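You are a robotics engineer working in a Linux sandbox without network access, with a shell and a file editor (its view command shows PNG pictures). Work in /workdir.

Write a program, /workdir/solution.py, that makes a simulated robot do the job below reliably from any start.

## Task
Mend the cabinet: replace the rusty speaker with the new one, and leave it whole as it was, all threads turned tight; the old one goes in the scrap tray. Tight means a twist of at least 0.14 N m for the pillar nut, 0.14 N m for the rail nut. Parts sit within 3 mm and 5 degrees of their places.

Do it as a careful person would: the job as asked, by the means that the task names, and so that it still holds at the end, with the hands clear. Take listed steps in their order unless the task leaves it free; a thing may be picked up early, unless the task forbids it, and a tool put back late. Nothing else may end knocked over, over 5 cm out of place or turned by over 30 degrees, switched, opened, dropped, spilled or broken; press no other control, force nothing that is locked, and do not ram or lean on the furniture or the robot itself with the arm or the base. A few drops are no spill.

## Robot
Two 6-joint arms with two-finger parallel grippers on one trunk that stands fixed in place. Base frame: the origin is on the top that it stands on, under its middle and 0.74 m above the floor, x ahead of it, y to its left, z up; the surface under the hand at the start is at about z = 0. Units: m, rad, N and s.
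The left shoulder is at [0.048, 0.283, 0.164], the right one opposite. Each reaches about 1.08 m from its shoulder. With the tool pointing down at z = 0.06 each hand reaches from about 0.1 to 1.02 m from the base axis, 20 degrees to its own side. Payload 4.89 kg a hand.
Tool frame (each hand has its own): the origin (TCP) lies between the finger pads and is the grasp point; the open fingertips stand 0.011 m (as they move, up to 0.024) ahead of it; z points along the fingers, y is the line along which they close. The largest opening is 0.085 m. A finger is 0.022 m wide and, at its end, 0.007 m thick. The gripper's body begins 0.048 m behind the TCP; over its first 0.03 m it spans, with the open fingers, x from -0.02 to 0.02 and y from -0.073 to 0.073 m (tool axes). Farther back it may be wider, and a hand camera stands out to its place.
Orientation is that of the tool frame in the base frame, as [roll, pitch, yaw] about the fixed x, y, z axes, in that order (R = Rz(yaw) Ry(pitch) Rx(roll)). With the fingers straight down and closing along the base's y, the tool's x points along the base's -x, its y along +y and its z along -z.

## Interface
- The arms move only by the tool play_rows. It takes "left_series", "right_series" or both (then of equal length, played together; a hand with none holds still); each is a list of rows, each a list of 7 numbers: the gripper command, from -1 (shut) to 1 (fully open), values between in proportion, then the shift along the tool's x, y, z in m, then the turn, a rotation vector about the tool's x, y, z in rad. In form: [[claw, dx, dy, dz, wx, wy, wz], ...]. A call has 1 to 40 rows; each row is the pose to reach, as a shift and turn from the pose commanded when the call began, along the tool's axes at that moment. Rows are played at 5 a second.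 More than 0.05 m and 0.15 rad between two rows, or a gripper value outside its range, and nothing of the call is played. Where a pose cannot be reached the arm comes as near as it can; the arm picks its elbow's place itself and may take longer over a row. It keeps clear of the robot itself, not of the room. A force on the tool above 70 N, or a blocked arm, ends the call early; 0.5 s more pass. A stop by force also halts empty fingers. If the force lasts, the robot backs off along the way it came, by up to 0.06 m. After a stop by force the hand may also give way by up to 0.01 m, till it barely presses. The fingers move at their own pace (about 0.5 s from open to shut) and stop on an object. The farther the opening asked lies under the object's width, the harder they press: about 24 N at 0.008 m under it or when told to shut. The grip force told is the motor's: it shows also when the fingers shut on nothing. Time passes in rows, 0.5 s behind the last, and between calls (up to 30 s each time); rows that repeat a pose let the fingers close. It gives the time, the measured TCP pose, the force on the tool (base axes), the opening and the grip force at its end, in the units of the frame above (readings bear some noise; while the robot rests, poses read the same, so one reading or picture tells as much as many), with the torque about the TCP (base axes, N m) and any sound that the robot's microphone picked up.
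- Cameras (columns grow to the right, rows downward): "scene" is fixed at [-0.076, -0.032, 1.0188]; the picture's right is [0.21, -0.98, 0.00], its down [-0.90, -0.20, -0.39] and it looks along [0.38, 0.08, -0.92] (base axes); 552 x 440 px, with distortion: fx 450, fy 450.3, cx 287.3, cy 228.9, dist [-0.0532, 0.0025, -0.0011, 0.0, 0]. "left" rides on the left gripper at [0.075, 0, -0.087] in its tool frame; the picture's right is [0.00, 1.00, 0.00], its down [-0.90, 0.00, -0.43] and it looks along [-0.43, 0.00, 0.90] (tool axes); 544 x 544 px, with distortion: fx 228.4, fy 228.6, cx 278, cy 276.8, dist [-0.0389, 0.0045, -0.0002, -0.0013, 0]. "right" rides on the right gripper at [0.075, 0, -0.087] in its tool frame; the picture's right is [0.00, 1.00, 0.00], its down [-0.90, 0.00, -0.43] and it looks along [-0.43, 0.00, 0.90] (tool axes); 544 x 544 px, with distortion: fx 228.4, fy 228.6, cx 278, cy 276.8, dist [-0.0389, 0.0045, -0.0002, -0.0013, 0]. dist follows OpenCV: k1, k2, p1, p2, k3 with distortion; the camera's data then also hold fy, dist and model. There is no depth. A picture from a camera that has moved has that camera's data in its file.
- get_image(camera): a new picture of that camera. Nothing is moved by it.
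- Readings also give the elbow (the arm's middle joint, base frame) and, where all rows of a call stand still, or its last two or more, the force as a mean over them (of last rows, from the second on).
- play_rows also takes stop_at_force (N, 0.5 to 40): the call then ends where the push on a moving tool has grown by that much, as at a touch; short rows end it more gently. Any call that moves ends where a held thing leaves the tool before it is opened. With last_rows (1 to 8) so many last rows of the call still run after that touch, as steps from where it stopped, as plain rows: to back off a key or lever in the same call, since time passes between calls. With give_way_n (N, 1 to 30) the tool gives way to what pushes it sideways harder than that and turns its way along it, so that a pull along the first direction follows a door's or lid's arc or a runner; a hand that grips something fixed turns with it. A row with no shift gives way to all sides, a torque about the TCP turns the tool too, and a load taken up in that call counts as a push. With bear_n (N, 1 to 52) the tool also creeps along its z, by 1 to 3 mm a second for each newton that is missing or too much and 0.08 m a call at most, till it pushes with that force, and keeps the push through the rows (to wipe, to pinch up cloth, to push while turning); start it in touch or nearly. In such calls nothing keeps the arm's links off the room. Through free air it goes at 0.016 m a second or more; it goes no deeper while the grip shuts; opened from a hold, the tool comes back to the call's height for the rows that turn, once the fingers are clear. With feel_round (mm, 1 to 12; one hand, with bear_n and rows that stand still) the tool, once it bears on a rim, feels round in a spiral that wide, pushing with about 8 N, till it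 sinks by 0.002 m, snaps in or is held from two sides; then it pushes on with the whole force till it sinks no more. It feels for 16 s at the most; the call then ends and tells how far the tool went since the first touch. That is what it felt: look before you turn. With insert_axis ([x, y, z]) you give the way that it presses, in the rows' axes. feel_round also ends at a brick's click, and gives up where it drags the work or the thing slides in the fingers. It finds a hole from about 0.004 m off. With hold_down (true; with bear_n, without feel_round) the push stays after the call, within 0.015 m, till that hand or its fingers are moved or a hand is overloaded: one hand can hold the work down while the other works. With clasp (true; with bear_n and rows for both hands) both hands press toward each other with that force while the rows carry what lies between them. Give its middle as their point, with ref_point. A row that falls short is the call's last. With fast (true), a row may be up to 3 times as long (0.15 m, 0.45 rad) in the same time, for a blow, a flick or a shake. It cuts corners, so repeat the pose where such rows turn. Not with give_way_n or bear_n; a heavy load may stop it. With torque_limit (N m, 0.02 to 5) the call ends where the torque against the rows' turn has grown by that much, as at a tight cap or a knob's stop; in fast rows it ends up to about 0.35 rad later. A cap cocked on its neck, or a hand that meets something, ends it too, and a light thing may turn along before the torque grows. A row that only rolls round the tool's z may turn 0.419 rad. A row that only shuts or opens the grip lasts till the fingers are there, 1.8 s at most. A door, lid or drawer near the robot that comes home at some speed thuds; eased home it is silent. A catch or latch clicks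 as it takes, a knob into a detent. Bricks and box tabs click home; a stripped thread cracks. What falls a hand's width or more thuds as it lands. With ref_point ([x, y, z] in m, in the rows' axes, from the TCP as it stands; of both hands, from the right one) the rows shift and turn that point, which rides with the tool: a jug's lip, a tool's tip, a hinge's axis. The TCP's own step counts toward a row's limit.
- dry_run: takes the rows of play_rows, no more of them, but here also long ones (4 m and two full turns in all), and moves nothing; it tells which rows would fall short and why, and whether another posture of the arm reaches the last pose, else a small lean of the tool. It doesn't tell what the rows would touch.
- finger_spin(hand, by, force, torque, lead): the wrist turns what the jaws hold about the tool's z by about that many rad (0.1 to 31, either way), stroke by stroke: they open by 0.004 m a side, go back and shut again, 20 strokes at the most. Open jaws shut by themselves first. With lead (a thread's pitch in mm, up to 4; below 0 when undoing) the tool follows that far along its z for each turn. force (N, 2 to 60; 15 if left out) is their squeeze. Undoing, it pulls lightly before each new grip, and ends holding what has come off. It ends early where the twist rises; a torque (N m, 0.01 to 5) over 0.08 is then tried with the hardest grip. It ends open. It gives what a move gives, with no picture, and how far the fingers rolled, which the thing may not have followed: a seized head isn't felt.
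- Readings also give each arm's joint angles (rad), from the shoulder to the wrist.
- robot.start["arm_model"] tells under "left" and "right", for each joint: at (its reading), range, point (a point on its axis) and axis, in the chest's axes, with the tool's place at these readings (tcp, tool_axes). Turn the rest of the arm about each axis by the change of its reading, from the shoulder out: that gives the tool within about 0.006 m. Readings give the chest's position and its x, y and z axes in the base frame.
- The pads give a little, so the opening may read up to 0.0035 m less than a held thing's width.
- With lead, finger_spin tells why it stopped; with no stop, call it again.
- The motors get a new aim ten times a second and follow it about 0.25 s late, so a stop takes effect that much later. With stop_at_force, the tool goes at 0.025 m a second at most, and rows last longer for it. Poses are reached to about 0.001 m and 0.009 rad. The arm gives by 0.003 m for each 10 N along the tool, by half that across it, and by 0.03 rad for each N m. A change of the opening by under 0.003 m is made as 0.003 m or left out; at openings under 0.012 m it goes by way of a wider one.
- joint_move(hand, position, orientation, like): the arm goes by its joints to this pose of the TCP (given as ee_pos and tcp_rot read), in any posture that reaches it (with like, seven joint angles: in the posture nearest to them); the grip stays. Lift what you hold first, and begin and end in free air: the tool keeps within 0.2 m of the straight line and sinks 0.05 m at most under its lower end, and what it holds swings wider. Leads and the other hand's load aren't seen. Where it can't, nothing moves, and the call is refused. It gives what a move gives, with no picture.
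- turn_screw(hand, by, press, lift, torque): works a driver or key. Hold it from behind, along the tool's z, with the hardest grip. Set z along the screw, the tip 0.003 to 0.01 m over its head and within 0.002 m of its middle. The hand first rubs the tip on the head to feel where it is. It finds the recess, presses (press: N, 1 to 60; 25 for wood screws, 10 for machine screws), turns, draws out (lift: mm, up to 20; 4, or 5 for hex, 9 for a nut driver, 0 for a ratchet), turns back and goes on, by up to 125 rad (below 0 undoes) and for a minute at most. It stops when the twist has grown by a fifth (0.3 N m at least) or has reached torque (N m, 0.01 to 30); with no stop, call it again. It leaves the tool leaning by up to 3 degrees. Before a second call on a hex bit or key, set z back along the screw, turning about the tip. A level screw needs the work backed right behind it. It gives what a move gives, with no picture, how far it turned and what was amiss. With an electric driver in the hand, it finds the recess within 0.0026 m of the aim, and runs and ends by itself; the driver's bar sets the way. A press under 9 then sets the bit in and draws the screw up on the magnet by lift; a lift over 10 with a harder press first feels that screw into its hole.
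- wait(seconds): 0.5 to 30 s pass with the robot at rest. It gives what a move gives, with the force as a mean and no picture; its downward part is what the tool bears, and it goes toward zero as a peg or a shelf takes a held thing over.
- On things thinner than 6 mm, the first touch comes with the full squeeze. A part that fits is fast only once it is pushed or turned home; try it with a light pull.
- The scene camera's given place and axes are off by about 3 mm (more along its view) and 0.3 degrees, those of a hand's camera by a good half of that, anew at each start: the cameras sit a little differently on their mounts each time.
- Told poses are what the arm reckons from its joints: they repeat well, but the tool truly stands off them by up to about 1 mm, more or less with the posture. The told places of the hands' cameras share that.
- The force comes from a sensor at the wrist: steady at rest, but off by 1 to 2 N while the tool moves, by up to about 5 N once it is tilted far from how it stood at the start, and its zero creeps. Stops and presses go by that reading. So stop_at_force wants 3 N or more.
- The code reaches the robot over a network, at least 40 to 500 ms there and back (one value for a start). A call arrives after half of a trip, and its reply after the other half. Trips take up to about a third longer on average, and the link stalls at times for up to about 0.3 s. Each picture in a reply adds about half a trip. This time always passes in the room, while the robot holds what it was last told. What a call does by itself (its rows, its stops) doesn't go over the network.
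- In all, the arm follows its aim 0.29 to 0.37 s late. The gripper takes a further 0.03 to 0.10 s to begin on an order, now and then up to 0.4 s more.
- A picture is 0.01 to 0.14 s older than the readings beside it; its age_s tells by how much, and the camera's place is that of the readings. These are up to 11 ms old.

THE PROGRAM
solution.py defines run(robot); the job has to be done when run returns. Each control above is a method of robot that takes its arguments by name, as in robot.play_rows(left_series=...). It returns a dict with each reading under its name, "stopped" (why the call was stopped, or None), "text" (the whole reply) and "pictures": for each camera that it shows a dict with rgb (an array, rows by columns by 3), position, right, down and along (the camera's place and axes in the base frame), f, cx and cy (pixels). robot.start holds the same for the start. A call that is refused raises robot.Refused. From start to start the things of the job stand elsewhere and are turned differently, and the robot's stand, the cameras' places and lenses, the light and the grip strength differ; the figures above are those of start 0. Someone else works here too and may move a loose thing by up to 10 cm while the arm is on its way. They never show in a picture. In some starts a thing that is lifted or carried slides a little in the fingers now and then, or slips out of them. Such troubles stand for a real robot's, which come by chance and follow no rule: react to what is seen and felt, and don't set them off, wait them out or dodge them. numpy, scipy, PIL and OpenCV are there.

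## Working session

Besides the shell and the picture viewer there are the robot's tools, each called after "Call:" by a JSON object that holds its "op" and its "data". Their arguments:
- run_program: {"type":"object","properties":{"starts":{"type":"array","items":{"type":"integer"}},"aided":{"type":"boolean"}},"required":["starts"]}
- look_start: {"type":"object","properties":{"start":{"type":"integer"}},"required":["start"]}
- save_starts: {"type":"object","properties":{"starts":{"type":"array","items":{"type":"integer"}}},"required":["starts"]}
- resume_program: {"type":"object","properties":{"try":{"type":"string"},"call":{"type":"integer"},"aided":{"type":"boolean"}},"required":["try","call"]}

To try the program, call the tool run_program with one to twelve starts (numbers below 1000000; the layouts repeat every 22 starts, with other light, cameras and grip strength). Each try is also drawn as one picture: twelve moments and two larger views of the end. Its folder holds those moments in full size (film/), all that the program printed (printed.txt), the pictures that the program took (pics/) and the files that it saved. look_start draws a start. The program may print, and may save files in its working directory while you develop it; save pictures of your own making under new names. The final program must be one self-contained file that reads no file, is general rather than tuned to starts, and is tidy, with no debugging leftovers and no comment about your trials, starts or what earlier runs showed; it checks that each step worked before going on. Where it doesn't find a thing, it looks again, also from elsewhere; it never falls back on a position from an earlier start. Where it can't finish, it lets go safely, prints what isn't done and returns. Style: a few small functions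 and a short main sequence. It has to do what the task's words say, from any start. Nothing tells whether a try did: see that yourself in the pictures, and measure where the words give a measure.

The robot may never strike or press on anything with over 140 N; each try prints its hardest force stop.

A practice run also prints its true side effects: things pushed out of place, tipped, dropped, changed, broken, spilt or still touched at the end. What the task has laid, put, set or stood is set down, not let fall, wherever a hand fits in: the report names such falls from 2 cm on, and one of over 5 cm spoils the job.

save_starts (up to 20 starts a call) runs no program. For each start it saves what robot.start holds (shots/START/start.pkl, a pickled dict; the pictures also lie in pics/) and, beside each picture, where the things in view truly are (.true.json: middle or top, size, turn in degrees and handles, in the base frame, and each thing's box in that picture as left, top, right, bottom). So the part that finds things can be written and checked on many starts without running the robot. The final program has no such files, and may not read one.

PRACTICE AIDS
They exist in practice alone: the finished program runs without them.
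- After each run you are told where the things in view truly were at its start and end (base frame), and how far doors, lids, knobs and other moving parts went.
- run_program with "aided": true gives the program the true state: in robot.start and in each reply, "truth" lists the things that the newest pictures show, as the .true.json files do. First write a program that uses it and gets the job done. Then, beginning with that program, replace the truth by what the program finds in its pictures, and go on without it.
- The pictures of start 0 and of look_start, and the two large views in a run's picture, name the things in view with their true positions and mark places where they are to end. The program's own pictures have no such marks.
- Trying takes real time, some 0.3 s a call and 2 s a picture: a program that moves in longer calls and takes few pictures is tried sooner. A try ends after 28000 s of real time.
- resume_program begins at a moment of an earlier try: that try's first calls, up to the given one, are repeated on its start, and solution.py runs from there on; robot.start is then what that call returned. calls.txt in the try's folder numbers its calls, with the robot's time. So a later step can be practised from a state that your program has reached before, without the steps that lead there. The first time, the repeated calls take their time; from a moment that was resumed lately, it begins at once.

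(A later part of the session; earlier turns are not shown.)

```bash
cd /workdir; ls runs | tail -40; cat dev/sol.py
```

```text
011_start49
011_start50
012_start48
012_start49
012_start50
012_start51
012_start52
012_start53
012_start54
012_start55
012_start56
012_start57
012_start58
012_start59
013_start51
014_start51
014_start58
014_start60
014_start61
014_start62
014_start63
014_start64
014_start65
014_start66
014_start67
014_start68
014_start69
015_start66
016_start30
016_start40
016_start46
016_start50
016_start70
016_start71
016_start72
016_start73
016_start74
016_start75
016_start76
016_start77
"""Replaces the cabinet's rusty speaker with the new one, using the right hand and its camera.

Poses are 4 x 4 matrices with z up. A part's origin is the middle of its foot. The hand's
pose is the tool frame turned over about its x, so that x points to the camera.
"""
from dataclasses import dataclass, replace

import cv2
import numpy as np
from scipy.ndimage import gaussian_filter1d
from scipy.optimize import least_squares
from scipy.spatial.transform import Rotation

inv = np.linalg.inv


def pose(x=0.0, y=0.0, z=0.0, yaw=0.0, rotation=None):
    T = np.eye(4)
    T[:3, :3] = turned([0, 0, yaw]) if rotation is None else rotation
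    T[:3, 3] = x, y, z
    return T


def turned(vector):
    return Rotation.from_rotvec(vector).as_matrix()


def heading(T):
    return np.arctan2(T[1, 0], T[0, 0])


def nearest(angle, to):
    return to + (angle - to + np.pi) % (2 * np.pi) - np.pi


def lean(T):
    return np.arccos(min(T[2, 2], 1.0))


def apart(A, B):
    return np.linalg.norm(A[:2, 3] - B[:2, 3])


def placed(T, points):
    return np.asarray(points) @ T[:3, :3].T + T[:3, 3]


def at_height(T, z):
    return pose(z=z - T[2, 3]) @ T


FLIP = np.diag([1.0, -1.0, -1.0, 1.0])
CAMERA = pose(0.075, 0, 0.0878, rotation=np.transpose([[0, -1, 0], [-0.90297, 0, 0.4297], [-0.4297, 0, -0.90297]]))
HIGH = 0.2                   # with the hand this high, a held part clears the cabinet
WRIST_MIDDLE = -2.6          # the heading round which the wrist has half a turn either way
TRAY_FLOOR = 0.004
EIGHTH = np.pi / 4           # a nut has a flat every eighth of a turn
PITCH = 0.0008
SHUT, SLIPPING = 0.0, 0.013  # openings asked: the hardest grip, and one that slips on a nut before its thread strips
THREAD = 6 * PITCH           # a loose nut stands this much above its seat
LOOKOUTS = [pose(0.28, -0.03, 0.32, -np.pi), pose(0.22, 0.17, 0.3, -2.0), pose(0.33, -0.36, 0.32, -2.0),
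            pose(0.45, -0.42, 0.34, -np.pi), pose(0.25, -0.15, 0.32, -4.2)]
NUT_SPOTS = [pose(0.3 + 0.007 * k, -0.26 - 0.045 * k, 0, -1.8) for k in range(6)] + [pose(0.42, -0.57, 0, -2.4), pose(0.6, -0.43, 0, -2.4)]
RAIL_SPOTS = [pose(0.48, -0.475, 0, -0.8), pose(0.49, -0.5, 0, -np.pi)]


class Trouble(Exception):
    """A step that could not be done."""


class Astray(Trouble):
    """A part is not where it should be, and has to be taken anew."""


# ---------------------------------------------------------------- the things

def box(half_x, half_y, z, outward=1):
    """Edge points of a rectangle, as rows of place and normal."""
    xs, ys = (np.arange(0.003, half - 0.004, 0.004) for half in (half_x, half_y))
    return np.array([[a * x, b * half_y, z, 0, b * outward, 0] for x in xs for a in (1, -1) for b in (1, -1)]
                    + [[a * half_x, b * y, z, a * outward, 0, 0] for y in ys for a in (1, -1) for b in (1, -1)])


def ring(radius, z, x=0.0, y=0.0, degrees=range(0, 360, 9)):
    return np.array([[x + radius * np.cos(a), y + radius * np.sin(a), z, np.cos(a), np.sin(a), 0] for a in np.radians(degrees)])


def hole(x, y, z):
    return ring(0.003, z, x, y, range(0, 360, 30))


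def shares(rgb):
    return np.moveaxis(rgb / (rgb.sum(-1, keepdims=True) + 20), -1, 0)


def white_balance(rgb):
    """The gains that give the mat, the greenest thing in a picture, its plain colour."""
    r, g, _ = shares(rgb)
    mat = np.median(rgb[r - g < np.percentile(r - g, 8)], 0)
    return np.float32(mat[1] / mat * [0.66, 1, 0.93])


def yellow(rgb):
    return np.clip(rgb[..., :2].min(-1) - rgb[..., 2], 0, None) / 100


def red(rgb):
    r, g, b = shares(rgb)
    return np.clip((r - np.maximum(g, b)) * 5 - 1, 0, 1)


def blue(rgb):
    r, g, b = shares(rgb)
    return np.clip((b - np.maximum(r, g)) * 10 - 0.5, 0, 1)


def rusty(rgb):
    r, _, b = shares(rgb)
    return np.clip((r - b) * 10 - 0.5, 0, 1)


def not_mat(rgb):
    r, g, _ = shares(rgb)
    return np.clip((r - g) * 12 + 1.4, 0, 1)


@dataclass(eq=False)
class Kind:
    """How a kind of thing looks and how it is held."""
    colour: callable            # tells it from what lies round it
    outline: np.ndarray         # the edge of that colour
    edges: np.ndarray = None    # what its exact pose is fitted to; a nut goes by its bore instead
    oblong: bool = False
    grasp: np.ndarray = None    # the hand's pose on it
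    width: float = 0.022
    opening: float = 0.032      # the jaws round it

    @property
    def top(self):
        return np.array([0, 0, self.outline[0, 2]])


RIM, FLANGE, LABEL, PLANK = box(0.1338, 0.1032, 0.084), box(0.052, 0.052, 0.003), ring(0.02, 0.052), box(0.139, 0.026, 0.012)
CABINET = Kind(yellow, np.vstack([RIM, box(0.123, 0.093, 0.084, -1)]), RIM, True)
TRAY = Kind(red, box(0.08, 0.075, 0.028), box(0.08, 0.075, 0.028), True)
RAIL = Kind(not_mat, PLANK, np.vstack([PLANK, hole(0.129, 0, 0.012), hole(-0.129, 0, 0.012)]), True, pose(0.02, 0, 0.023), 0.052, 0.07)
CONE = ring(0.0436, 0.003, degrees=[a for a in range(-96, 97, 4) if not 30 < abs(a) < 58])
SPEAKER = Kind(blue, LABEL, np.vstack([FLANGE[FLANGE[:, 0] > -0.01], LABEL, CONE, hole(0.042, 0.042, 0.003), hole(0.042, -0.042, 0.003)]),
               False, pose(z=0.057), 0.056, 0.075)
OLD_SPEAKER = replace(SPEAKER, colour=rusty, outline=FLANGE, oblong=True)
RAIL_NUT = Kind(not_mat, ring(0.012, 0.017), grasp=pose(z=0.027))
PILLAR_NUT = Kind(not_mat, ring(0.012, 0.062), grasp=pose(z=0.066))
NUTS = RAIL_NUT, PILLAR_NUT


@dataclass(eq=False)
class Part:
    name: str
    kind: Kind
    home: np.ndarray = None     # its place in the cabinet's frame
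    stud_top: float = 0.0       # how high the studs reach that it goes over
    at: np.ndarray = None       # its place on the bench
    loose: bool = False         # whether a nut is off its thread
    held: np.ndarray = None     # its pose in the hand


# ---------------------------------------------------------------- seeing

class View:
    """A picture of the hand's camera. mount corrects the camera's told place on the hand."""

    def __init__(self, picture, mount, gains, opening):
        self.lens, self.opening = picture, opening
        self.rgb = picture["rgb"] * gains
        axes = Rotation.from_matrix(np.transpose([picture[k] for k in ("right", "down", "along")]))
        self.told = pose(*picture["position"], rotation=axes.as_matrix())
        self.hand = self.told @ inv(CAMERA)
        self.set_mount(mount)

    def set_mount(self, mount):
        self.camera = self.told @ pose(*mount[:3], rotation=turned(mount[3:]))
        return self

    def project(self, points):
        c = self.lens
        q = (points - self.camera[:3, 3]) @ self.camera[:3, :3]
        x, y = (np.clip(q[..., i] / np.maximum(q[..., 2], 1e-3), -2, 2) for i in (0, 1))
        k1, k2, p1, p2, _ = c["dist"]
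        r = x * x + y * y
        gain = 1 + k1 * r + k2 * r * r
        return np.stack([c["f"] * (x * gain + 2 * p1 * x * y + p2 * (r + 2 * x * x)) + c["cx"],
                         c["fy"] * (y * gain + p1 * (r + 2 * y * y) + 2 * p2 * x * y) + c["cy"]], -1)

    def shows(self, points):
        """Which points lie in the picture and not behind the fingers."""
        uv = self.project(points)
        u, v = np.moveaxis(uv - [self.lens["cx"], self.lens["cy"]], -1, 0)
        inside = (uv > 4).all(-1) & (uv < self.rgb.shape[1] - 5).all(-1)
        return inside & ((v < 18) | ((abs(u) < 850 * self.opening) & (v < 135)))

    def colours(self, points):
        uv = self.project(points).astype(np.float32)
        return cv2.remap(self.rgb, uv, None, cv2.INTER_CUBIC, borderMode=cv2.BORDER_REPLICATE).clip(0, 255)


def grid(centre, half, step):
    """A level square of points round the centre."""
    a = np.arange(-round(half / step), round(half / step) + 1) * step
    x, y = np.meshgrid(a, a)
    return np.stack([x, y, 0 * x], -1) + centre


def matches(view, kind, near, reach):
    """Poses within reach of a guess where the kind's colour fills its outline, likeliest first."""
    size = np.linalg.norm(kind.outline[:, :2], axis=1).max()
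    step = 0.003 if kind.oblong else 0.001
    n = int(size / step) + 4
    points = grid(near[:3, 3] + kind.top, reach + size + 0.01, step)
    colour = kind.colour(view.colours(points)) * view.shows(points)
    yaws = heading(near) + (np.radians(np.arange(-90, 90, 2.5)) if kind.oblong else np.zeros(1))
    scores = []
    for yaw in yaws:
        kernel = np.zeros((2 * n + 1, 2 * n + 1), np.float32)
        for side in (-1, 1):
            xy = placed(pose(yaw=yaw), kind.outline[:, :3] + 1.7 * step * side * kind.outline[:, 3:])
            np.add.at(kernel, tuple(np.round(xy[:, 1::-1].T / step).astype(int) + n), -side / len(xy))
        scores.append(cv2.filter2D(colour, -1, kernel))
    best, turn = np.max(scores, 0), np.argmax(scores, 0)
    distance = np.linalg.norm(points[..., :2] - near[:2, 3], axis=-1)
    best = best - 0.5 * distance
    peaks = (best == cv2.dilate(best, np.ones((15, 15)))) & (best > 0.25) & (distance < reach)
    found = sorted(zip(*np.nonzero(peaks)), key=lambda k: 2 * distance[k] - best[k])
    return [pose(*points[k][:2], near[2, 3], yaws[turn[k]]) for k in found[:12]]


def edge_offsets(view, points, normals, reach, pixel):
    """How far along each normal the strongest step in colour lies, and whether there is one."""
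    t = np.arange(-8 * (reach + 2), 8 * (reach + 2) + 1) * pixel / 8
    colours = view.colours(points[:, None] + t[:, None] * normals[:, None])
    slope = np.linalg.norm(gaussian_filter1d(colours, 6, axis=1, order=1), axis=2)[:, 16:-16]
    k = slope.argmax(1)
    return t[16:-16][k], (slope.max(1) > 0.6) & (k > 0) & (k < slope.shape[1] - 1)


def fit(view, edges, guess, level=True):
    """The pose that lays the edges on the picture's, and the share of them that agree."""
    T, total = guess, np.zeros(6)
    slack = np.array([0.01, 0.01, 1e-5, 1e-5, 1e-5, 0.1] if level else [0.01, 0.01, 0.003, 0.05, 0.05, 0.1])
    for reach in (5, 3, 2, 2):
        seen = edges[view.shows(placed(T, edges[:, :3]))]
        if len(seen) < 0.3 * len(edges):
            return T, 0.0
        points, normals = placed(T, seen[:, :3]), seen[:, 3:] @ T[:3, :3].T
        rays = points - view.camera[:3, 3]
        pixel = np.median(np.linalg.norm(rays, axis=1)) / view.lens["f"]
        offset, clear = edge_offsets(view, points, normals, reach, pixel)
        along = normals - np.outer((normals * rays).sum(1) / (rays @ T[:3, 2]), T[:3, 2])
        A, change = np.hstack([along, np.cross(points - T[:3, 3], along)]), np.zeros(6)
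        for width in np.geomspace(reach, reach / 3, 6) * pixel:
            weight = clear / (1 + ((offset - A @ change) / width) ** 2) ** 2 / pixel ** 2
            change = np.linalg.solve(A.T * weight @ A + np.diag(slack ** -2), A.T * weight @ offset - total / slack ** 2)
        T, total = pose(*T[:3, 3] + change[:3], rotation=turned(change[3:]) @ T[:3, :3]), total + change
    return T, np.mean(clear & (abs(offset - A @ change) < pixel))


def bore(view, guess, reach=0.006):
    """The middle of the dark bore in a nut's top, at the height of the guess, or None."""
    def mean(image, mask):
        return cv2.filter2D(image, -1, mask / mask.sum())

    points = grid(guess, reach + 0.01, 0.0004)
    light = np.log(view.colours(points).mean(-1) + 8)
    r = np.linalg.norm(grid(0, 0.0088, 0.0004), axis=-1)
    core, top = r < 0.002, (r > 0.004) & (r < 0.008)
    spread = np.sqrt(np.maximum(mean(light ** 2, top) - mean(light, top) ** 2, 0))
    score = (mean(light, top) - mean(light, core) - 2 * spread) * (np.linalg.norm(points - guess, axis=-1) < reach)
    if score.max() < 0.15:
        return None
    middle, around = points[np.unravel_index(score.argmax(), score.shape)], grid(0, 0.007, 0.0002)
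    r, plane = np.linalg.norm(around, axis=-1), around + [0, 0, 1]
    for _ in range(4):
        light, top = view.colours(middle + around).mean(-1), (r > 0.0045) & (r < 0.007)
        dark = 1 - light / np.maximum(plane @ np.linalg.lstsq(plane[top], light[top], rcond=None)[0], 1)
        weight = (np.clip(dark / max(np.percentile(dark[r < 0.002], 70), 0.01), 0.15, 0.8) - 0.15) * (r < 0.0042)
        middle = middle + np.tensordot(weight, around, 2) / (weight.sum() + 1e-9)
    return middle


def terminal_yaw(view, T):
    """The way in which a speaker's red terminal points, or None."""
    a = np.radians(np.arange(0, 360, 2))
    points = T[:3, 3] + np.array([[[r * np.cos(b), r * np.sin(b), 0.012] for b in a] for r in (0.047, 0.0495, 0.052)])
    redness = gaussian_filter1d((red(view.colours(points)) * view.shows(points)).max(0), 7, mode="wrap")
    return a[redness.argmax()] if redness.max() > 0.2 else None


def refine(view, kind, guess):
    """The exact pose of a thing that seems to stand at the guess, or None if it isn't there."""
    if kind in NUTS:
        middle = bore(view, placed(guess, kind.top))
        return None if middle is None else pose(*middle - kind.top, heading(guess))
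    if kind is SPEAKER:
        yaw = terminal_yaw(view, guess)
        if yaw is None:
            return None
        guess = pose(*guess[:3, 3], yaw)
    T, agree = fit(view, kind.edges, guess)
    return T if agree > 0.45 else None


def find(view, kind, near, reach, others=()):
    """The pose of a thing within reach of a guess, or None. others are the tops of known look-alikes."""
    for guess in matches(view, kind, near, reach):
        pixel = view.project(placed(guess, kind.top))
        if all(np.linalg.norm(view.project(other) - pixel) > 8 for other in others):
            T = refine(view, kind, guess)
            if T is not None:
                return T
    return None


def settle(view, kind, guess, heights):
    """The pose of a speaker or rail that may be at any of the heights over the guess and a little askew, or None."""
    nudges = [pose()] + [T for a in (-1, 1) for T in (pose(0.005 * a), pose(yaw=0.1 * a), pose(rotation=turned([0, 0.1 * a, 0])))]
    fits = [fit(view, kind.edges, pose(z=z) @ guess @ nudge, level=False) for z in heights for nudge in nudges]
    T, agree = max(fits, key=lambda f: f[1] * view.shows(placed(f[0], kind.edges[:, :3])).sum())
    return T if agree > 0.6 else None


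def stands_at(view, kind, T):
    """Whether a thing of the kind stands upright at T."""
    seen = refine(view, kind, T) if kind in NUTS else settle(view, kind, T, [0])
    return seen is not None and np.linalg.norm(seen[:3, 3] - T[:3, 3]) < 0.005 and lean(seen) < 0.04


def in_hand(view, part):
    """The pose of the held part in the hand, which may have slid since it was last seen."""
< truncated lines 379-529 >
...    """The hand's pose that puts the held part at T."""
        return T @ inv(self.part.held)


# ---------------------------------------------------------------- threads

def on_thread(hand, slack):
    """Whether the thread holds the gripped nut against a light pull. slack is the reading with no load."""
    hand.play(row(SHUT, 0.002) * 3)
    return hand.push - slack < -2.2


def unscrew(hand, kind):
    """Turns the nut under the open hand off its stud and ends holding it."""
    hand.play(row(kind.opening) * 3)
    slack, z = hand.push, 0.0
    for _ in range(12):
        back, on = 0.05 - hand.room_cw, hand.room_ccw - 0.05
        hand.play(row(kind.opening, z) + rolls(kind.opening, 0, back, z) + row(kind.opening, z, back)
                  + row(SHUT, z, back) + rolls(SHUT, back, on, z) + row(SHUT, z + PITCH + 0.002, on) * 3)
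        z = -0.002
        if hand.push - slack > -2.2:
            if not on_thread(hand, slack):
                return
            z = -0.004
    hand.grip(kind.opening)
    raise Trouble("a nut doesn't come off")


def run_down(hand, kind):
    """Turns the nut under the open hand down its thread until it meets its seat."""
    turn = 0.0
    for _ in range(12):
        back = np.floor(hand.room_ccw / EIGHTH) * EIGHTH
        hand.play(row(kind.opening) + rolls(kind.opening, 0, back) + row(kind.opening, 0, back)
                  + row(SLIPPING, 0, back) + row(SLIPPING, -0.0007, back) * 2)
        start = hand.wrist
        stopped = hand.roll(0.05 - hand.room_cw, torque_limit=0.15)
        turn += start - hand.wrist
        if stopped and turn > 34:
            return
    hand.grip(kind.opening)
    raise Trouble("a nut doesn't reach its seat")


def tighten(hand, kind):
    """Grips the seated nut hard and turns it on in small steps until the twist is well over what is asked."""
    hand.grip(kind.opening)
    for _ in range(3):
        if hand.room_cw < 2 * EIGHTH:
            hand.roll(2 * EIGHTH)
        hand.grip(SHUT)
        twists, most = [], 0.0
        while len(twists) < 15 and most < 0.24:
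            hand.play(row(SHUT, 0, -0.1) * 3)
            twists.append(hand.twist)
            most = max(most, sum(twists[-3:]) / 3)
        hand.grip(kind.opening)
        if most > 0.17:
            return
    raise Trouble("a nut doesn't get tight")


# ---------------------------------------------------------------- the job

class Job:
    def __init__(self, robot):
        self.hand, self.other_hand = Hand(robot, "right"), Hand(robot, "left")
        corners = (1, 1), (1, -1), (-1, -1), (-1, 1)
        self.rail_nuts = [Part("rail nut", RAIL_NUT, pose(0.129 * x, 0, 0.096), 0.1075) for x in (1, -1)]
        self.pillar_nuts = [Part("pillar nut", PILLAR_NUT, pose(0.042 * x, 0.042 * y, 0.019), 0.0307) for x, y in corners]
        self.rail = Part("rail", RAIL, pose(z=0.084), 0.1075)
        self.old = Part("rusty speaker", OLD_SPEAKER, pose(z=0.016), 0.0307)
        self.new = Part("new speaker", SPEAKER, pose(z=0.016), 0.0307)
        self.rim = self.cabinet = self.rim_to_cabinet = None

    def search(self, name, kind, near=None, others=()):
        """Yields the poses at which a thing shows, looking first where it was last seen, then from one place after another."""
        last = near
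        for lookout in LOOKOUTS * 2:
            for place in [lookout] if last is None else [at_height(last, 0.24), lookout]:
                self.hand.travel(place)
                guess, reach = (pose(*place[:2, 3], 0, -1.6), 0.4) if near is None else (near, 0.25)
                last = find(self.hand.look(), kind, guess, reach, others)
                if last is not None:
                    yield last
                    break
        raise Trouble(f"the {name} isn't found")

    def survey(self):
        """Clears the left arm away, finds the things and measures the camera's mount on the pillar nuts."""
        hand = self.hand
        for way in (pose(0.4, 0.15, 0.55, -np.pi), pose(0.15, 0.1, 0.66, -3.85), pose(-0.02, 0.14, 0.68, -4.55)):
            self.other_hand.go(way)
        hand.rise(0.36)
        for rim in self.search("cabinet", CABINET):
            views = [hand.look()]
            hand.travel(at_height(rim, HIGH))
            for by in (1.5, -3.0, 1.5):
                hand.roll(by)
                views.append(hand.look())
            measured = calibrate(views, np.array([placed(rim @ nut.home, PILLAR_NUT.top) for nut in self.pillar_nuts]))
            if measured:
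                break
        hand.mount, tops = measured
        along = tops[0] + tops[1] - tops[2] - tops[3]
        self.cabinet = pose(*tops.mean(0)[:2], 0, np.arctan2(along[1], along[0]))
        self.rim = fit(views[-1].set_mount(hand.mount), RIM, self.cabinet)[0]
        self.rim_to_cabinet = inv(self.rim) @ self.cabinet

    def parked_nuts(self, but):
        return [nut for nut in self.rail_nuts + self.pillar_nuts if nut is not but and nut.at is not None]

    def free_spot(self, part):
        """A bare place on the mat for a nut or the rail."""
        for lookout in pose(0.34, -0.33, 0.32, -1.8), pose(0.45, -0.42, 0.34, -np.pi):
            self.hand.travel(lookout)
            view = self.hand.look()
            for spot in NUT_SPOTS if part.kind in NUTS else RAIL_SPOTS:
                if bare(view, spot, part.kind) and all(apart(spot, nut.at) > 0.04 for nut in self.parked_nuts(part)):
                    return spot
        raise Trouble(f"there is no room for the {part.name}")

    def find_cabinet(self):
        """Measures the cabinet's pose from right above it, where its rim always looks the same."""
        elsewhere = self.search("cabinet", CABINET, self.rim)
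        while True:
            self.hand.travel(at_height(self.rim, HIGH))
            view = self.hand.look()
            rim, agree = fit(view, RIM, self.rim)
            if agree > 0.5 and apart(rim, self.rim) < 0.006:
                self.rim, self.cabinet = rim, rim @ self.rim_to_cabinet
                return view
            self.rim = next(elsewhere)

    def take_out(self, part):
        """Takes a part off its studs in the cabinet."""
        hand, kind = self.hand, part.kind
        self.find_cabinet()
        home = pose(z=THREAD * part.loose) @ self.cabinet @ part.home
        hand.travel(pose(z=0.035) @ home @ kind.grasp, kind.opening)
        view = hand.look()
        T = refine(view, kind, home) if kind in NUTS else settle(view, kind, home, np.linspace(0, part.stud_top - home[2, 3], 4))
        if T is not None and kind not in NUTS and np.abs(placed(T, kind.edges[:, :3]) - placed(home, kind.edges[:, :3])).max() < 0.004:
            T = home
        if T is None or hand.go(T @ kind.grasp, step=0.005, stop_at_force=8):
            raise Astray(f"the {part.name} isn't in its place")
        if kind in NUTS:
            unscrew(hand, kind)
            part.loose = True
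        hand.hold(part)
        hand.lift()
        if kind in NUTS:
            hand.roll(heading(T) - hand.wrist)

    def note_terminal(self):
        """The new speaker's terminal has to point where the old one's does."""
        yaw = terminal_yaw(self.find_cabinet(), self.cabinet @ self.old.home)
        if yaw is None:
            self.hand.travel(self.cabinet @ pose(z=HIGH, yaw=np.pi))
            yaw = terminal_yaw(self.hand.look(), self.cabinet @ self.old.home)
        if yaw is None:
            raise Trouble("the old speaker's terminal doesn't show")
        quarters = np.round((yaw - heading(self.cabinet)) / (np.pi / 2))
        self.old.home = self.new.home = pose(*self.old.home[:3, 3], quarters * np.pi / 2)

    def pick_up(self, part, near=None):
        """Finds a part on the bench and takes it."""
        hand, kind = self.hand, part.kind
        near = part.at if near is None else near
        others = [placed(nut.at, nut.kind.top) for nut in self.parked_nuts(part)]
        for T in self.search(part.name, kind, near, others):
            hand.travel(at_height(T @ kind.grasp, 0.11), kind.opening)
            T = find(hand.look(), kind, T, 0.02)
            if T is not None:
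                hand.go(pose(z=0.02) @ T @ kind.grasp)
                if not hand.go(T @ kind.grasp, step=0.005, stop_at_force=8):
                    break
        hand.hold(part)
        if kind in NUTS:
            view = hand.picture()
            seen = refine(view, kind, T)
            part.held = part.held if seen is None else inv(view.hand) @ seen
        hand.lift()
        if part.at is None:
            part.at = T

    def retrieve(self, part):
        """Takes a part anew: off its studs if it is there, else from the bench."""
        below = pose(*self.hand.pose[:2, 3], 0, heading(self.cabinet if part.at is None else part.at))
        if apart(below, self.cabinet @ part.home) < 0.06:
            try:
                return self.take_out(part)
            except Astray as trouble:
                print(trouble)
                self.hand.let_go(part)
        self.pick_up(part, below)

    def set_down(self, part):
        """Lowers the held part until it stands in its place on the bench, lets go and checks that it stays."""
        hand, T = self.hand, part.at
        hand.look()
        hand.go(hand.carrying(pose(z=0.012) @ T))
        for _ in range(3):
            if hand.touch(hand.carrying(pose(z=-0.008) @ T)) and (hand.pose @ part.held)[2, 3] < T[2, 3] + 0.003:
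                break
        hand.let_go(part)
        hand.rise(0.12)
        view = hand.look()
        if not stands_at(view, part.kind, T):
            raise Astray(f"the {part.name} doesn't stand where it was put")
        return view

    def park(self, part):
        self.hand.travel(at_height(self.hand.carrying(part.at), HIGH))
        self.set_down(part)

    def scrap(self, part):
        """Sets the held speaker down in the tray."""
        hand, elsewhere = self.hand, self.search("scrap tray", TRAY)
        while True:
            tray = at_height(part.at, 0)
            hand.travel(hand.carrying(pose(z=0.05) @ tray))
            if refine(hand.look(), TRAY, tray) is not None:
                break
            part.at = at_height(next(elsewhere), TRAY_FLOOR)
        if refine(self.set_down(part), TRAY, tray) is None:
            raise Astray(f"the {part.name} isn't in the tray")

    def line_up(self, part, T):
        """Moves the held part to T, correcting by sight until its holes stand true."""
        hand, ends = self.hand, part.kind.outline[:, :3] * [1, 1, 0]
        for _ in range(4):
            hand.go(hand.carrying(T))
            if np.abs(placed(hand.look().hand @ part.held, ends) - placed(T, ends))[:, :2].max() < 0.0004:
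                return

    def put_over_studs(self, part):
        """Lowers the held part over its studs, feeling round for them if need be. Tells whether it went down."""
        hand = self.hand
        self.find_cabinet()
        T = self.cabinet @ part.home
        self.line_up(part, at_height(T, part.stud_top + 0.008))
        hand.touch(hand.carrying(at_height(T, part.stud_top - 0.005)))
        if (hand.pose @ part.held)[2, 3] > part.stud_top - 0.0035:
            hand.play(row(hand.asked) * 2, bear_n=6, feel_round=3)
        tilt = lean(part.held)
        sunk = (hand.look().hand @ part.held)[2, 3] < part.stud_top - 0.0035
        if not sunk or abs(lean(part.held) - tilt) > 0.02:
            return False
        rest = T[2, 3] + THREAD * part.loose
        if hand.push < 3:
            hand.touch(pose(z=rest - 0.004 - (hand.aim @ part.held)[2, 3]) @ hand.aim)
        return abs((hand.pose @ part.held)[2, 3] - rest) < 0.0025

    def put_in(self, part):
        """Puts the held part into its place; a nut is started on its thread."""
        hand, kind = self.hand, part.kind
        hand.play(row(hand.asked) * 3)
        slack = hand.push
        for _ in range(3):
            if self.put_over_studs(part):
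                if kind not in NUTS:
                    return
                hand.play(rolls(SHUT, 0, -2 * EIGHTH, -0.0005))
                if on_thread(hand, slack):
                    hand.play(row(SHUT, -0.002))
                    return
            hand.lift()
        self.park(part)
        raise Astray(f"the {part.name} doesn't go onto its studs")

    def fasten(self, part):
        """Lets go of a part in its place, checks that it sits there, and turns a nut down tight."""
        hand, kind, T = self.hand, part.kind, self.cabinet @ part.home
        hand.let_go(part)
        if kind in NUTS:
            top = bore(hand.look(), placed(T, kind.top + [0, 0, THREAD - PITCH / 4]))
            if top is not None:
                hand.go(pose(*top[:2], top[2] - kind.top[2], heading(hand.aim)) @ kind.grasp)
            run_down(hand, kind)
            tighten(hand, kind)
            hand.rise(hand.aim[2, 3] + 0.03)
            hand.roll(heading(T) - hand.wrist)
        else:
            hand.rise(hand.aim[2, 3] + 0.04)
            if not stands_at(hand.look(), kind, T):
                raise Astray(f"the {part.name} doesn't sit in its place")

    def move(self, part, take, *steps):
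        """Takes a part and does the steps with it, taking it anew whenever it goes astray."""
        for _ in range(5):
            try:
                for step in take, *steps:
                    step(part)
                return
            except Astray as trouble:
                print(trouble)
                self.hand.let_go(part)
                take = self.retrieve
        raise Trouble(f"the {part.name} keeps going astray")

    def remove(self, part):
        part.at = self.free_spot(part)
        self.move(part, self.take_out, self.park)

    def discard(self, part):
        part.at = at_height(next(self.search("scrap tray", TRAY)), TRAY_FLOOR)
        self.note_terminal()
        self.move(part, self.take_out, self.scrap)

    def install(self, part):
        self.move(part, self.pick_up, self.put_in, self.fasten)
        part.at = None

    def finish(self):
        """Sets down whatever is still held and takes the hand clear."""
        if self.hand.part:
            self.park(self.hand.part)
        self.hand.rise(0.3)


def run(robot):
    job = Job(robot)
    steps = [(job.remove, part) for part in [*job.rail_nuts, job.rail, *job.pillar_nuts]] + [(job.discard, job.old)]
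    steps += [(job.install, part) for part in [job.new, *job.pillar_nuts, job.rail, *job.rail_nuts]]
    try:
        job.survey()
        while steps:
            action, part = steps[0]
            action(part)
            steps.pop(0)
        print("The speaker is replaced and all nuts are tight.")
    except (Trouble, robot.Refused) as trouble:
        print(f"Stopped: {trouble}. Not done:", ", ".join(f"{action.__name__} {part.name}" for action, part in steps))
    try:
        job.finish()
    except (Trouble, robot.Refused) as trouble:
        print(f"The hand could not be cleared: {trouble}.")
```

```bash
cd /workdir; python3 dev/ana.py runs/016*; cat dev/dbg.py; cat dev/ana.py
```

```text
== runs/016_start30 grip 34 twist [0.34, 0.28, 0.29, 0.31, 0.3, 0.38] feel 1 looks 28
    slide 84 set_down.look. None -> [-18.0, -0.1, -31.9, -0.24, -4.12, -0.14]  back rai [481,-477,174] y-46 t5
   PRINT the rusty speaker slipped out of the fingers
   PRINT the new speaker slipped out of the fingers
   PRINT the fingers missed the rail nut
   PRINT The speaker is replaced and all nuts are tight.
== runs/016_start40 grip  twist [] feel 0 looks 0
   PRINT the rail slipped out of the fingers
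   PRINT the rail isn't in its place
   PRINT Stopped: the rail isn't found. Not done: remove rail, remove pillar nut, remove pillar nut, remove pillar nut, remove pillar nut, discard rusty 
== runs/016_start46 grip 30 twist [0.24, 0.25, 0.26, 0.27, 0.29, 0.32] feel 0 looks 17
   PRINT the rusty speaker slipped out of the fingers
   PRINT the rusty speaker slipped out of the fingers
    slide 442 line_up.look.p [-0.5, -0.2, -66.0, -0.02, 0.13, 0.13] -> [-0.5, -0.2, -63.6, -0.02, 0.13, 0.13]  pillar n [224,7,72] y-43 t1
   PRINT The speaker is replaced and all nuts are tight.
== runs/016_start50 grip 40 twist [0.26, 0.3, 0.26, 0.3, 0.26, 0.28] feel 1 looks 22
    slide 481 find_cabinet.l None -> [-20.0, 0.0, -28.7, -0.47, -2.88, -0.06]  back rai [211,17,178] y-88 t3
   PRINT The speaker is replaced and all nuts are tight.
== runs/016_start70 grip 44 twist [0.3, 0.26, 0.3, 0.28, 0.26, 0.29] feel 3 looks 24
   PRINT the pillar nut doesn't come free
   PRINT The speaker is replaced and all nuts are tight.
== runs/016_start71 grip 28 twist [0.3, 0.3, 0.31, 0.29, 0.27, 0.28] feel 0 looks 20
   PRINT The speaker is replaced and all nuts are tight.
== runs/016_start72 grip 24 twist [0.28, 0.26, 0.28, 0.26, 0.26, 0.32] feel 0 looks 23
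   PRINT the rail slipped out of the fingers
   PRINT the rusty speaker slipped out of the fingers
    slide 399 find_cabinet.l None -> [0.2, -0.0, -62.9, -0.11, -0.01, -0.07]  pillar n [213,-3,167] y-43 t0
   PRINT The speaker is replaced and all nuts are tight.
== runs/016_start73 grip 26 twist [0.27, 0.26, 0.25, 0.32, 0.34, 0.3] feel 2 looks 28
    slide 489 find_cabinet.l None -> [-20.4, -0.0, -27.2, -0.58, -2.74, -0.03]  back rai [197,-26,180] y-85 t2
    slide 500 put_over_studs [-20.3, -0.2, -27.8, -0.35, -2.97, 0.04] -> [-19.9, -0.1, -28.1, -0.12, -4.92, -0.06]  back rai [199,-45,90] y-85 t0
   PRINT The speaker is replaced and all nuts are tight.
== runs/016_start74 grip 32 twist [0.28, 0.3, 0.26, 0.26, 0.25, 0.28] feel 0 looks 21
   PRINT The speaker is replaced and all nuts are tight.
== runs/016_start75 grip 33 twist [0.32, 0.32, 0.27, 0.29, 0.27, 0.28] feel 0 looks 20
   PRINT The speaker is replaced and all nuts are tight.
== runs/016_start76 grip 28 twist [0.29, 0.26, 0.25, 0.27, 0.24, 0.29] feel 0 looks 28
    slide 142 set_down.look. None -> [0.0, 0.0, -63.3, 0.0, 0.0, 0.0]  practice [235,-29,54] y-109 t0; pillar n [276,1,5
    slide 429 find_cabinet.l None -> [-0.4, 0.2, -62.4, 0.07, 0.21, -0.21]  pillar n [222,-25,169] y-64 t0
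   PRINT The speaker is replaced and all nuts are tight.
== runs/016_start77 grip 33 twist [0.26, 0.34, 0.29, 0.29, 0.28, 0.3] feel 1 looks 20
   PRINT The speaker is replaced and all nuts are tight.


import sys as _sys
_LOG = open('log.txt', 'w')
def log(*a):
    _LOG.write(' '.join(str(np.round(x, 4).tolist()).replace(' ', '') if isinstance(x, (np.ndarray, float)) else str(x) for x in a) + '\n'); _LOG.flush()
def mm(T):
    return '(%.1f %.1f %.1f | %.2f %.2f %.2f)' % (*T[:3, 3] * 1e3, *np.degrees(Rotation.from_matrix(T[:3, :3]).as_euler('xyz')))
def _who():
    f, names = _sys._getframe(2), []
    while f and f.f_code.co_name != 'run':
        names.append(f.f_code.co_name); f = f.f_back
    return '.'.join(n for n in names[::-1][-3:] if not n.startswith('_'))
class _Spy:
    def __init__(s, robot): s.r, s.start, s.n, s.truth, s.seen, s.Refused = robot, robot.start, 0, None, {}, robot.Refused
    def __getattr__(s, name):
        def call(**kw):
            r = getattr(s.r, name)(**kw); s.n += 1
            if name == 'get_image':
                s.truth = r.get('truth'); out = []
                for t in s.truth or []:
                    if 'centre' in t and t['name'] != 'leaflet':
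                        k = (t['name'], tuple(t['centre']), t['yaw'], t['tilt'])
                        if k not in s.seen: s.seen[k] = 1; out.append('%s %s y%d t%d' % (t['name'][:8], (np.array(t['centre']) * 1e3).round().astype(int).tolist(), t['yaw'], t['tilt']))
                log(s.n, _who(), 'LOOK', '; '.join(out).replace(', ', ','))
            elif 'right_ee_pos' in r:
                g = lambda k: r['right_' + k]
                extra = [l for l in r['text'].split('\n') if not l.startswith(('left', 'right', 'chest', 't:', 'head', 'stopped')) and l.strip()]
                log(s.n, _who(), 't%.0f' % r['t'], np.array(g('ee_pos')) * 1e3, 'q%.2f' % (g('joint angles')[0] - g('joint angles')[6] - np.pi), 'F', np.round(r.get('right_mean force', g('wrist_force')), 1), 'T', np.array(g('ft_torque')),
                    'w%.1f' % (g('width') * 1e3), 'g%.0f' % g('gripper_force'), {k: v for k, v in kw.items() if 'series' not in k} or '', (r['stopped'] or '').replace('stopped in row ','STOP').replace(' (right hand)','')[:48], [e[-60:] for e in extra] or '')
            return r
        return call
def _trace(name):
    f = globals()[name]
    def _g(*a, **k):
        r = f(*a, **k); show = lambda x: mm(x) if isinstance(x, np.ndarray) and x.shape == (4, 4) else (np.round(x * 1e3, 2).tolist() if isinstance(x, np.ndarray) else (round(float(x), 2) if isinstance(x, float) else x))
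        log('    =', name, *([show(x) for x in r] if isinstance(r, tuple) else [show(r)])); return r
    globals()[name] = _g
for _n in ('settle', 'stands_at', 'refine', 'bore', 'in_hand', 'calibrate', 'bare', 'find'):
    if _n in globals(): _trace(_n)
_fit = fit
_best = []
def fit(*a, **k):
    r = _fit(*a, **k)
    if k.get('level', True): log('    = fit', mm(r[0]), round(float(r[1]), 2))
    else: _best.append(round(float(r[1]), 2))
    return r
_settle = settle
def settle(*a):
    _best.clear(); r = _settle(*a); log('    = agree', sorted(set(_best))[::-1][:5]); return r
_run = run
def print(*a):
    log('PRINT', *a); _sys.stdout.write(' '.join(map(str, a)) + '\n')
def run(robot):
    _run(_Spy(robot))
import sys,re,glob,collections,numpy as np
for d in sys.argv[1:]:
    L=open(d+'/log.txt').read().split('\n')
    tw=[];cur=[];g=''
    for l in L:
        if 'tighten.play' in l:
            m=re.search(r'T \[[^,]*,[^,]*,([^\]]*)\] w(\S+) g(\S+)',l); cur.append(float(m.group(1))); g=m.group(3)
        elif cur and 'tighten.grip' in l and 'w3' in l: tw.append(max(np.add(cur[1:],cur[:-1])/2) if len(cur)>1 else cur[0]); cur=[]
    print('==',d,'grip',g,'twist',np.round(tw,2).tolist(),'feel',sum('feel_round' in l for l in L),'looks',sum('line_up.look' in l for l in L))
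    last=None
    for i,l in enumerate(L):
        if ' LOOK' in l: look=l
        if 'hold.grip' in l: last=None
        if '= in_hand' in l:
            v=np.array([float(x) for x in re.sub(r'[()|]',' ',l).split()[2:]])
            nom=min((-23,-27,-57,-66),key=lambda n:abs(n-v[2]))
            if (last is None and (abs(v[2]-nom)>2.5 or abs(v[3:]).max()>2)) or (last is not None and (np.abs(v-last)[:3].max()>1.5 or np.abs(v-last)[3:].max()>1.5)): print('    slide',look.split()[0],look.split()[1][:14],None if last is None else last.tolist(),'->',v.tolist(),look.split('LOOK')[1][:50])
            last=v
        if l.startswith('PRINT'): print('  ',l[:150])
```

```bash
cd /workdir; sed -n 315,480p dev/sol.py
```

```text
        if all(np.linalg.norm(view.project(other) - pixel) > 8 for other in others):
            T = refine(view, kind, guess)
            if T is not None:
                return T
    return None


def settle(view, kind, guess, heights):
    """The pose of a speaker or rail that may be at any of the heights over the guess and a little askew, or None."""
    nudges = [pose()] + [T for a in (-1, 1) for T in (pose(0.005 * a), pose(yaw=0.1 * a), pose(rotation=turned([0, 0.1 * a, 0])))]
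    fits = [fit(view, kind.edges, pose(z=z) @ guess @ nudge, level=False) for z in heights for nudge in nudges]
    T, agree = max(fits, key=lambda f: f[1] * view.shows(placed(f[0], kind.edges[:, :3])).sum())
    return T if agree > 0.6 else None


def stands_at(view, kind, T):
    """Whether a thing of the kind stands upright at T."""
    seen = refine(view, kind, T) if kind in NUTS else settle(view, kind, T, [0])
    return seen is not None and np.linalg.norm(seen[:3, 3] - T[:3, 3]) < 0.005 and lean(seen) < 0.04


def in_hand(view, part):
    """The pose of the held part in the hand, which may have slid since it was last seen."""
    kind, guess = part.kind, view.hand @ part.held
    if kind not in NUTS:
        T = settle(view, kind, guess, [0, 0.004, -0.004, -0.008, -0.012])
        return part.held if T is None else inv(view.hand) @ T
    top = placed(guess, kind.top)
    middle = bore(view, top, 0.008)
    if middle is None:
        return part.held
    ray = middle - view.camera[:3, 3]
    return pose(z=ray[2] * (top - middle)[:2] @ ray[:2] / (ray[:2] @ ray[:2])) @ part.held


def bare(view, spot, kind):
    """Whether nothing but the mat shows where a thing would stand."""
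    points = placed(spot, kind.outline[:, :3] * [1, 1, 0] * np.array([0.3, 0.7, 1.2])[:, None, None])
    return view.shows(points).all() and not_mat(view.colours(points)).mean() < 0.45


def calibrate(views, tops):
    """The camera's true mount and the nuts' tops, from pictures that show them from several sides, or None."""
    sightings = [(view, i, bore(view, top, 0.01)) for view in views for i, top in enumerate(tops)]
    sightings = [(view, i, view.project(middle)) for view, i, middle in sightings if middle is not None]

    def misfit(x):
        points = x[6:].reshape(-1, 3)
        return np.concatenate([view.set_mount(x[:6]).project(points[i]) - pixel for view, i, pixel in sightings]
                              + [x[:3] * 50, x[3:6] * 33, (points[:, 2] - tops[:, 2]) * 330])
    result = least_squares(misfit, np.r_[np.zeros(6), tops.ravel()], x_scale=1e-3, loss="soft_l1", f_scale=0.2)
    if len(sightings) < 10 or np.median(abs(result.fun)) > 0.3:
        return None
    return result.x[:6], result.x[6:].reshape(-1, 3)


# ---------------------------------------------------------------- moving

def row(opening, z=0.0, roll=0.0):
    return [[opening, 0, 0, z, 0, 0, roll]]


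def rolls(opening, start, end, z=0.0):
    """Rows that roll the wrist, counter-clockwise as seen from above."""
    return [row(opening, z, a)[0] for a in np.linspace(start, end, int(abs(end - start) / 0.41) + 2)[1:]]


class Hand:
    """One arm with its gripper and camera. Its rows are in the hand's axes, with the opening in m."""

    def __init__(self, robot, side):
        self.robot, self.side = robot, side
        self.mount, self.asked, self.part = np.zeros(6), 0.085, None
        self.gains = white_balance(robot.start["pictures"][side]["rgb"].astype(float))
        self.read(robot.start)
        self.aim = self.pose

    def read(self, reply):
        r = {name[len(self.side) + 1:]: value for name, value in reply.items() if name.startswith(self.side)}
        self.pose = pose(*r["ee_pos"], rotation=Rotation.from_euler("xyz", r["tcp_rot"]).as_matrix()) @ FLIP
        self.width, self.push, self.twist = r["width"], r.get("mean force", r["wrist_force"])[2], r["ft_torque"][2]
        self.room_cw, self.room_ccw = np.abs(r.get("joints allow a turn about the tool's z of", [0, 0]))
        joints = r["joint angles"]
        self.wrist = (joints[0] - joints[6]) * (1 if self.side == "right" else -1) - np.pi

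    def play(self, rows, **options):
        """Plays the rows and tells whether they were stopped."""
        series = [[min(w / 0.0425 - 1, 1.0), x, -y, -z, a, -b, -c] for w, x, y, z, a, b, c in np.array(rows, float).tolist()]
        reply = self.robot.play_rows(**{self.side + "_series": series}, **options)
        self.read(reply)
        self.asked, last = rows[-1][0], pose(*rows[-1][1:4], rotation=turned(rows[-1][4:]))
        self.aim = self.aim @ last
        if reply["stopped"] or "bear_n" in options or np.abs(self.aim - self.pose).max() > 0.03:
            self.aim = self.pose
        if self.part and self.width < self.part.kind.width - 0.005:
            raise Astray(f"the {self.part.name} slipped out of the fingers")
        return bool(reply["stopped"])

    def go(self, target, opening=None, step=0.048, **options):
        """Moves straight to the pose and tells whether a touch stopped it."""
        yaws = [nearest(heading(T), self.wrist) for T in (self.aim, target)]
        if abs(yaws[1] - yaws[0]) > 0.3:
            yaws[1] = nearest(yaws[1], WRIST_MIDDLE)
        ends = [np.r_[T[:3, 3], yaw, Rotation.from_matrix((pose(yaw=-yaw) @ T)[:3, :3]).as_rotvec()]
                for T, yaw in zip((self.aim, target), yaws)]
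        change = ends[1] - ends[0]
        n = int(max(np.linalg.norm(change[:3]) / step, np.linalg.norm(change[3:]) / 0.14)) + 1
        way = [pose(*v[:4]) @ pose(rotation=turned(v[4:])) for v in np.linspace(*ends, n + 1)[1:]]
        for i in range(0, n, 20):
            steps = [inv(self.aim) @ T for T in way[i:i + 20]]
            rows = [[opening or self.asked, *T[:3, 3], *Rotation.from_matrix(T[:3, :3]).as_rotvec()] for T in steps]
            if self.play(rows, **options):
                if options:
                    return True
                break
        if np.linalg.norm(self.pose[:3, 3] - target[:3, 3]) > 0.02:
            raise Trouble("the hand did not get where it was sent")
        return False

    def touch(self, target):
        return self.go(target, step=0.003, stop_at_force=4)

    def rise(self, z=HIGH):
        if self.aim[2, 3] < z - 0.003:
            self.go(at_height(self.aim, z))

    def travel(self, target, opening=None):
        """Goes up, across and down to the pose."""
        self.rise()
        above = at_height(target, max(HIGH, target[2, 3]))
        if opening or np.abs(above - self.aim).max() > 0.003:
            self.go(above, opening)
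        if target[2, 3] < HIGH - 0.003:
            self.go(target)

    def grip(self, opening):
        self.play(row(opening) * 2)

    def roll(self, by, **options):
        return self.play(rolls(self.asked, 0, by), **options)

    def picture(self):
        """Takes a picture, whose camera data also tell the hand's pose exactly."""
        view = View(self.robot.get_image(camera=self.side)["pictures"][self.side], self.mount, self.gains, self.width)
        self.aim = view.hand
        return view

    def look(self):
        """Takes a picture and measures in it how the part is held."""
        view = self.picture()
        if self.part:
            self.part.held = in_hand(view, self.part)
        return view

    def hold(self, part):
        """Shuts on the part under the hand."""
        self.grip(SHUT)
        if abs(self.width - part.kind.width) > 0.004:
            raise Astray(f"the fingers missed the {part.name}")
        self.part, part.held = part, inv(part.kind.grasp)

    def let_go(self, part):
        self.part = None
        self.grip(part.kind.opening)

    def lift(self):
```

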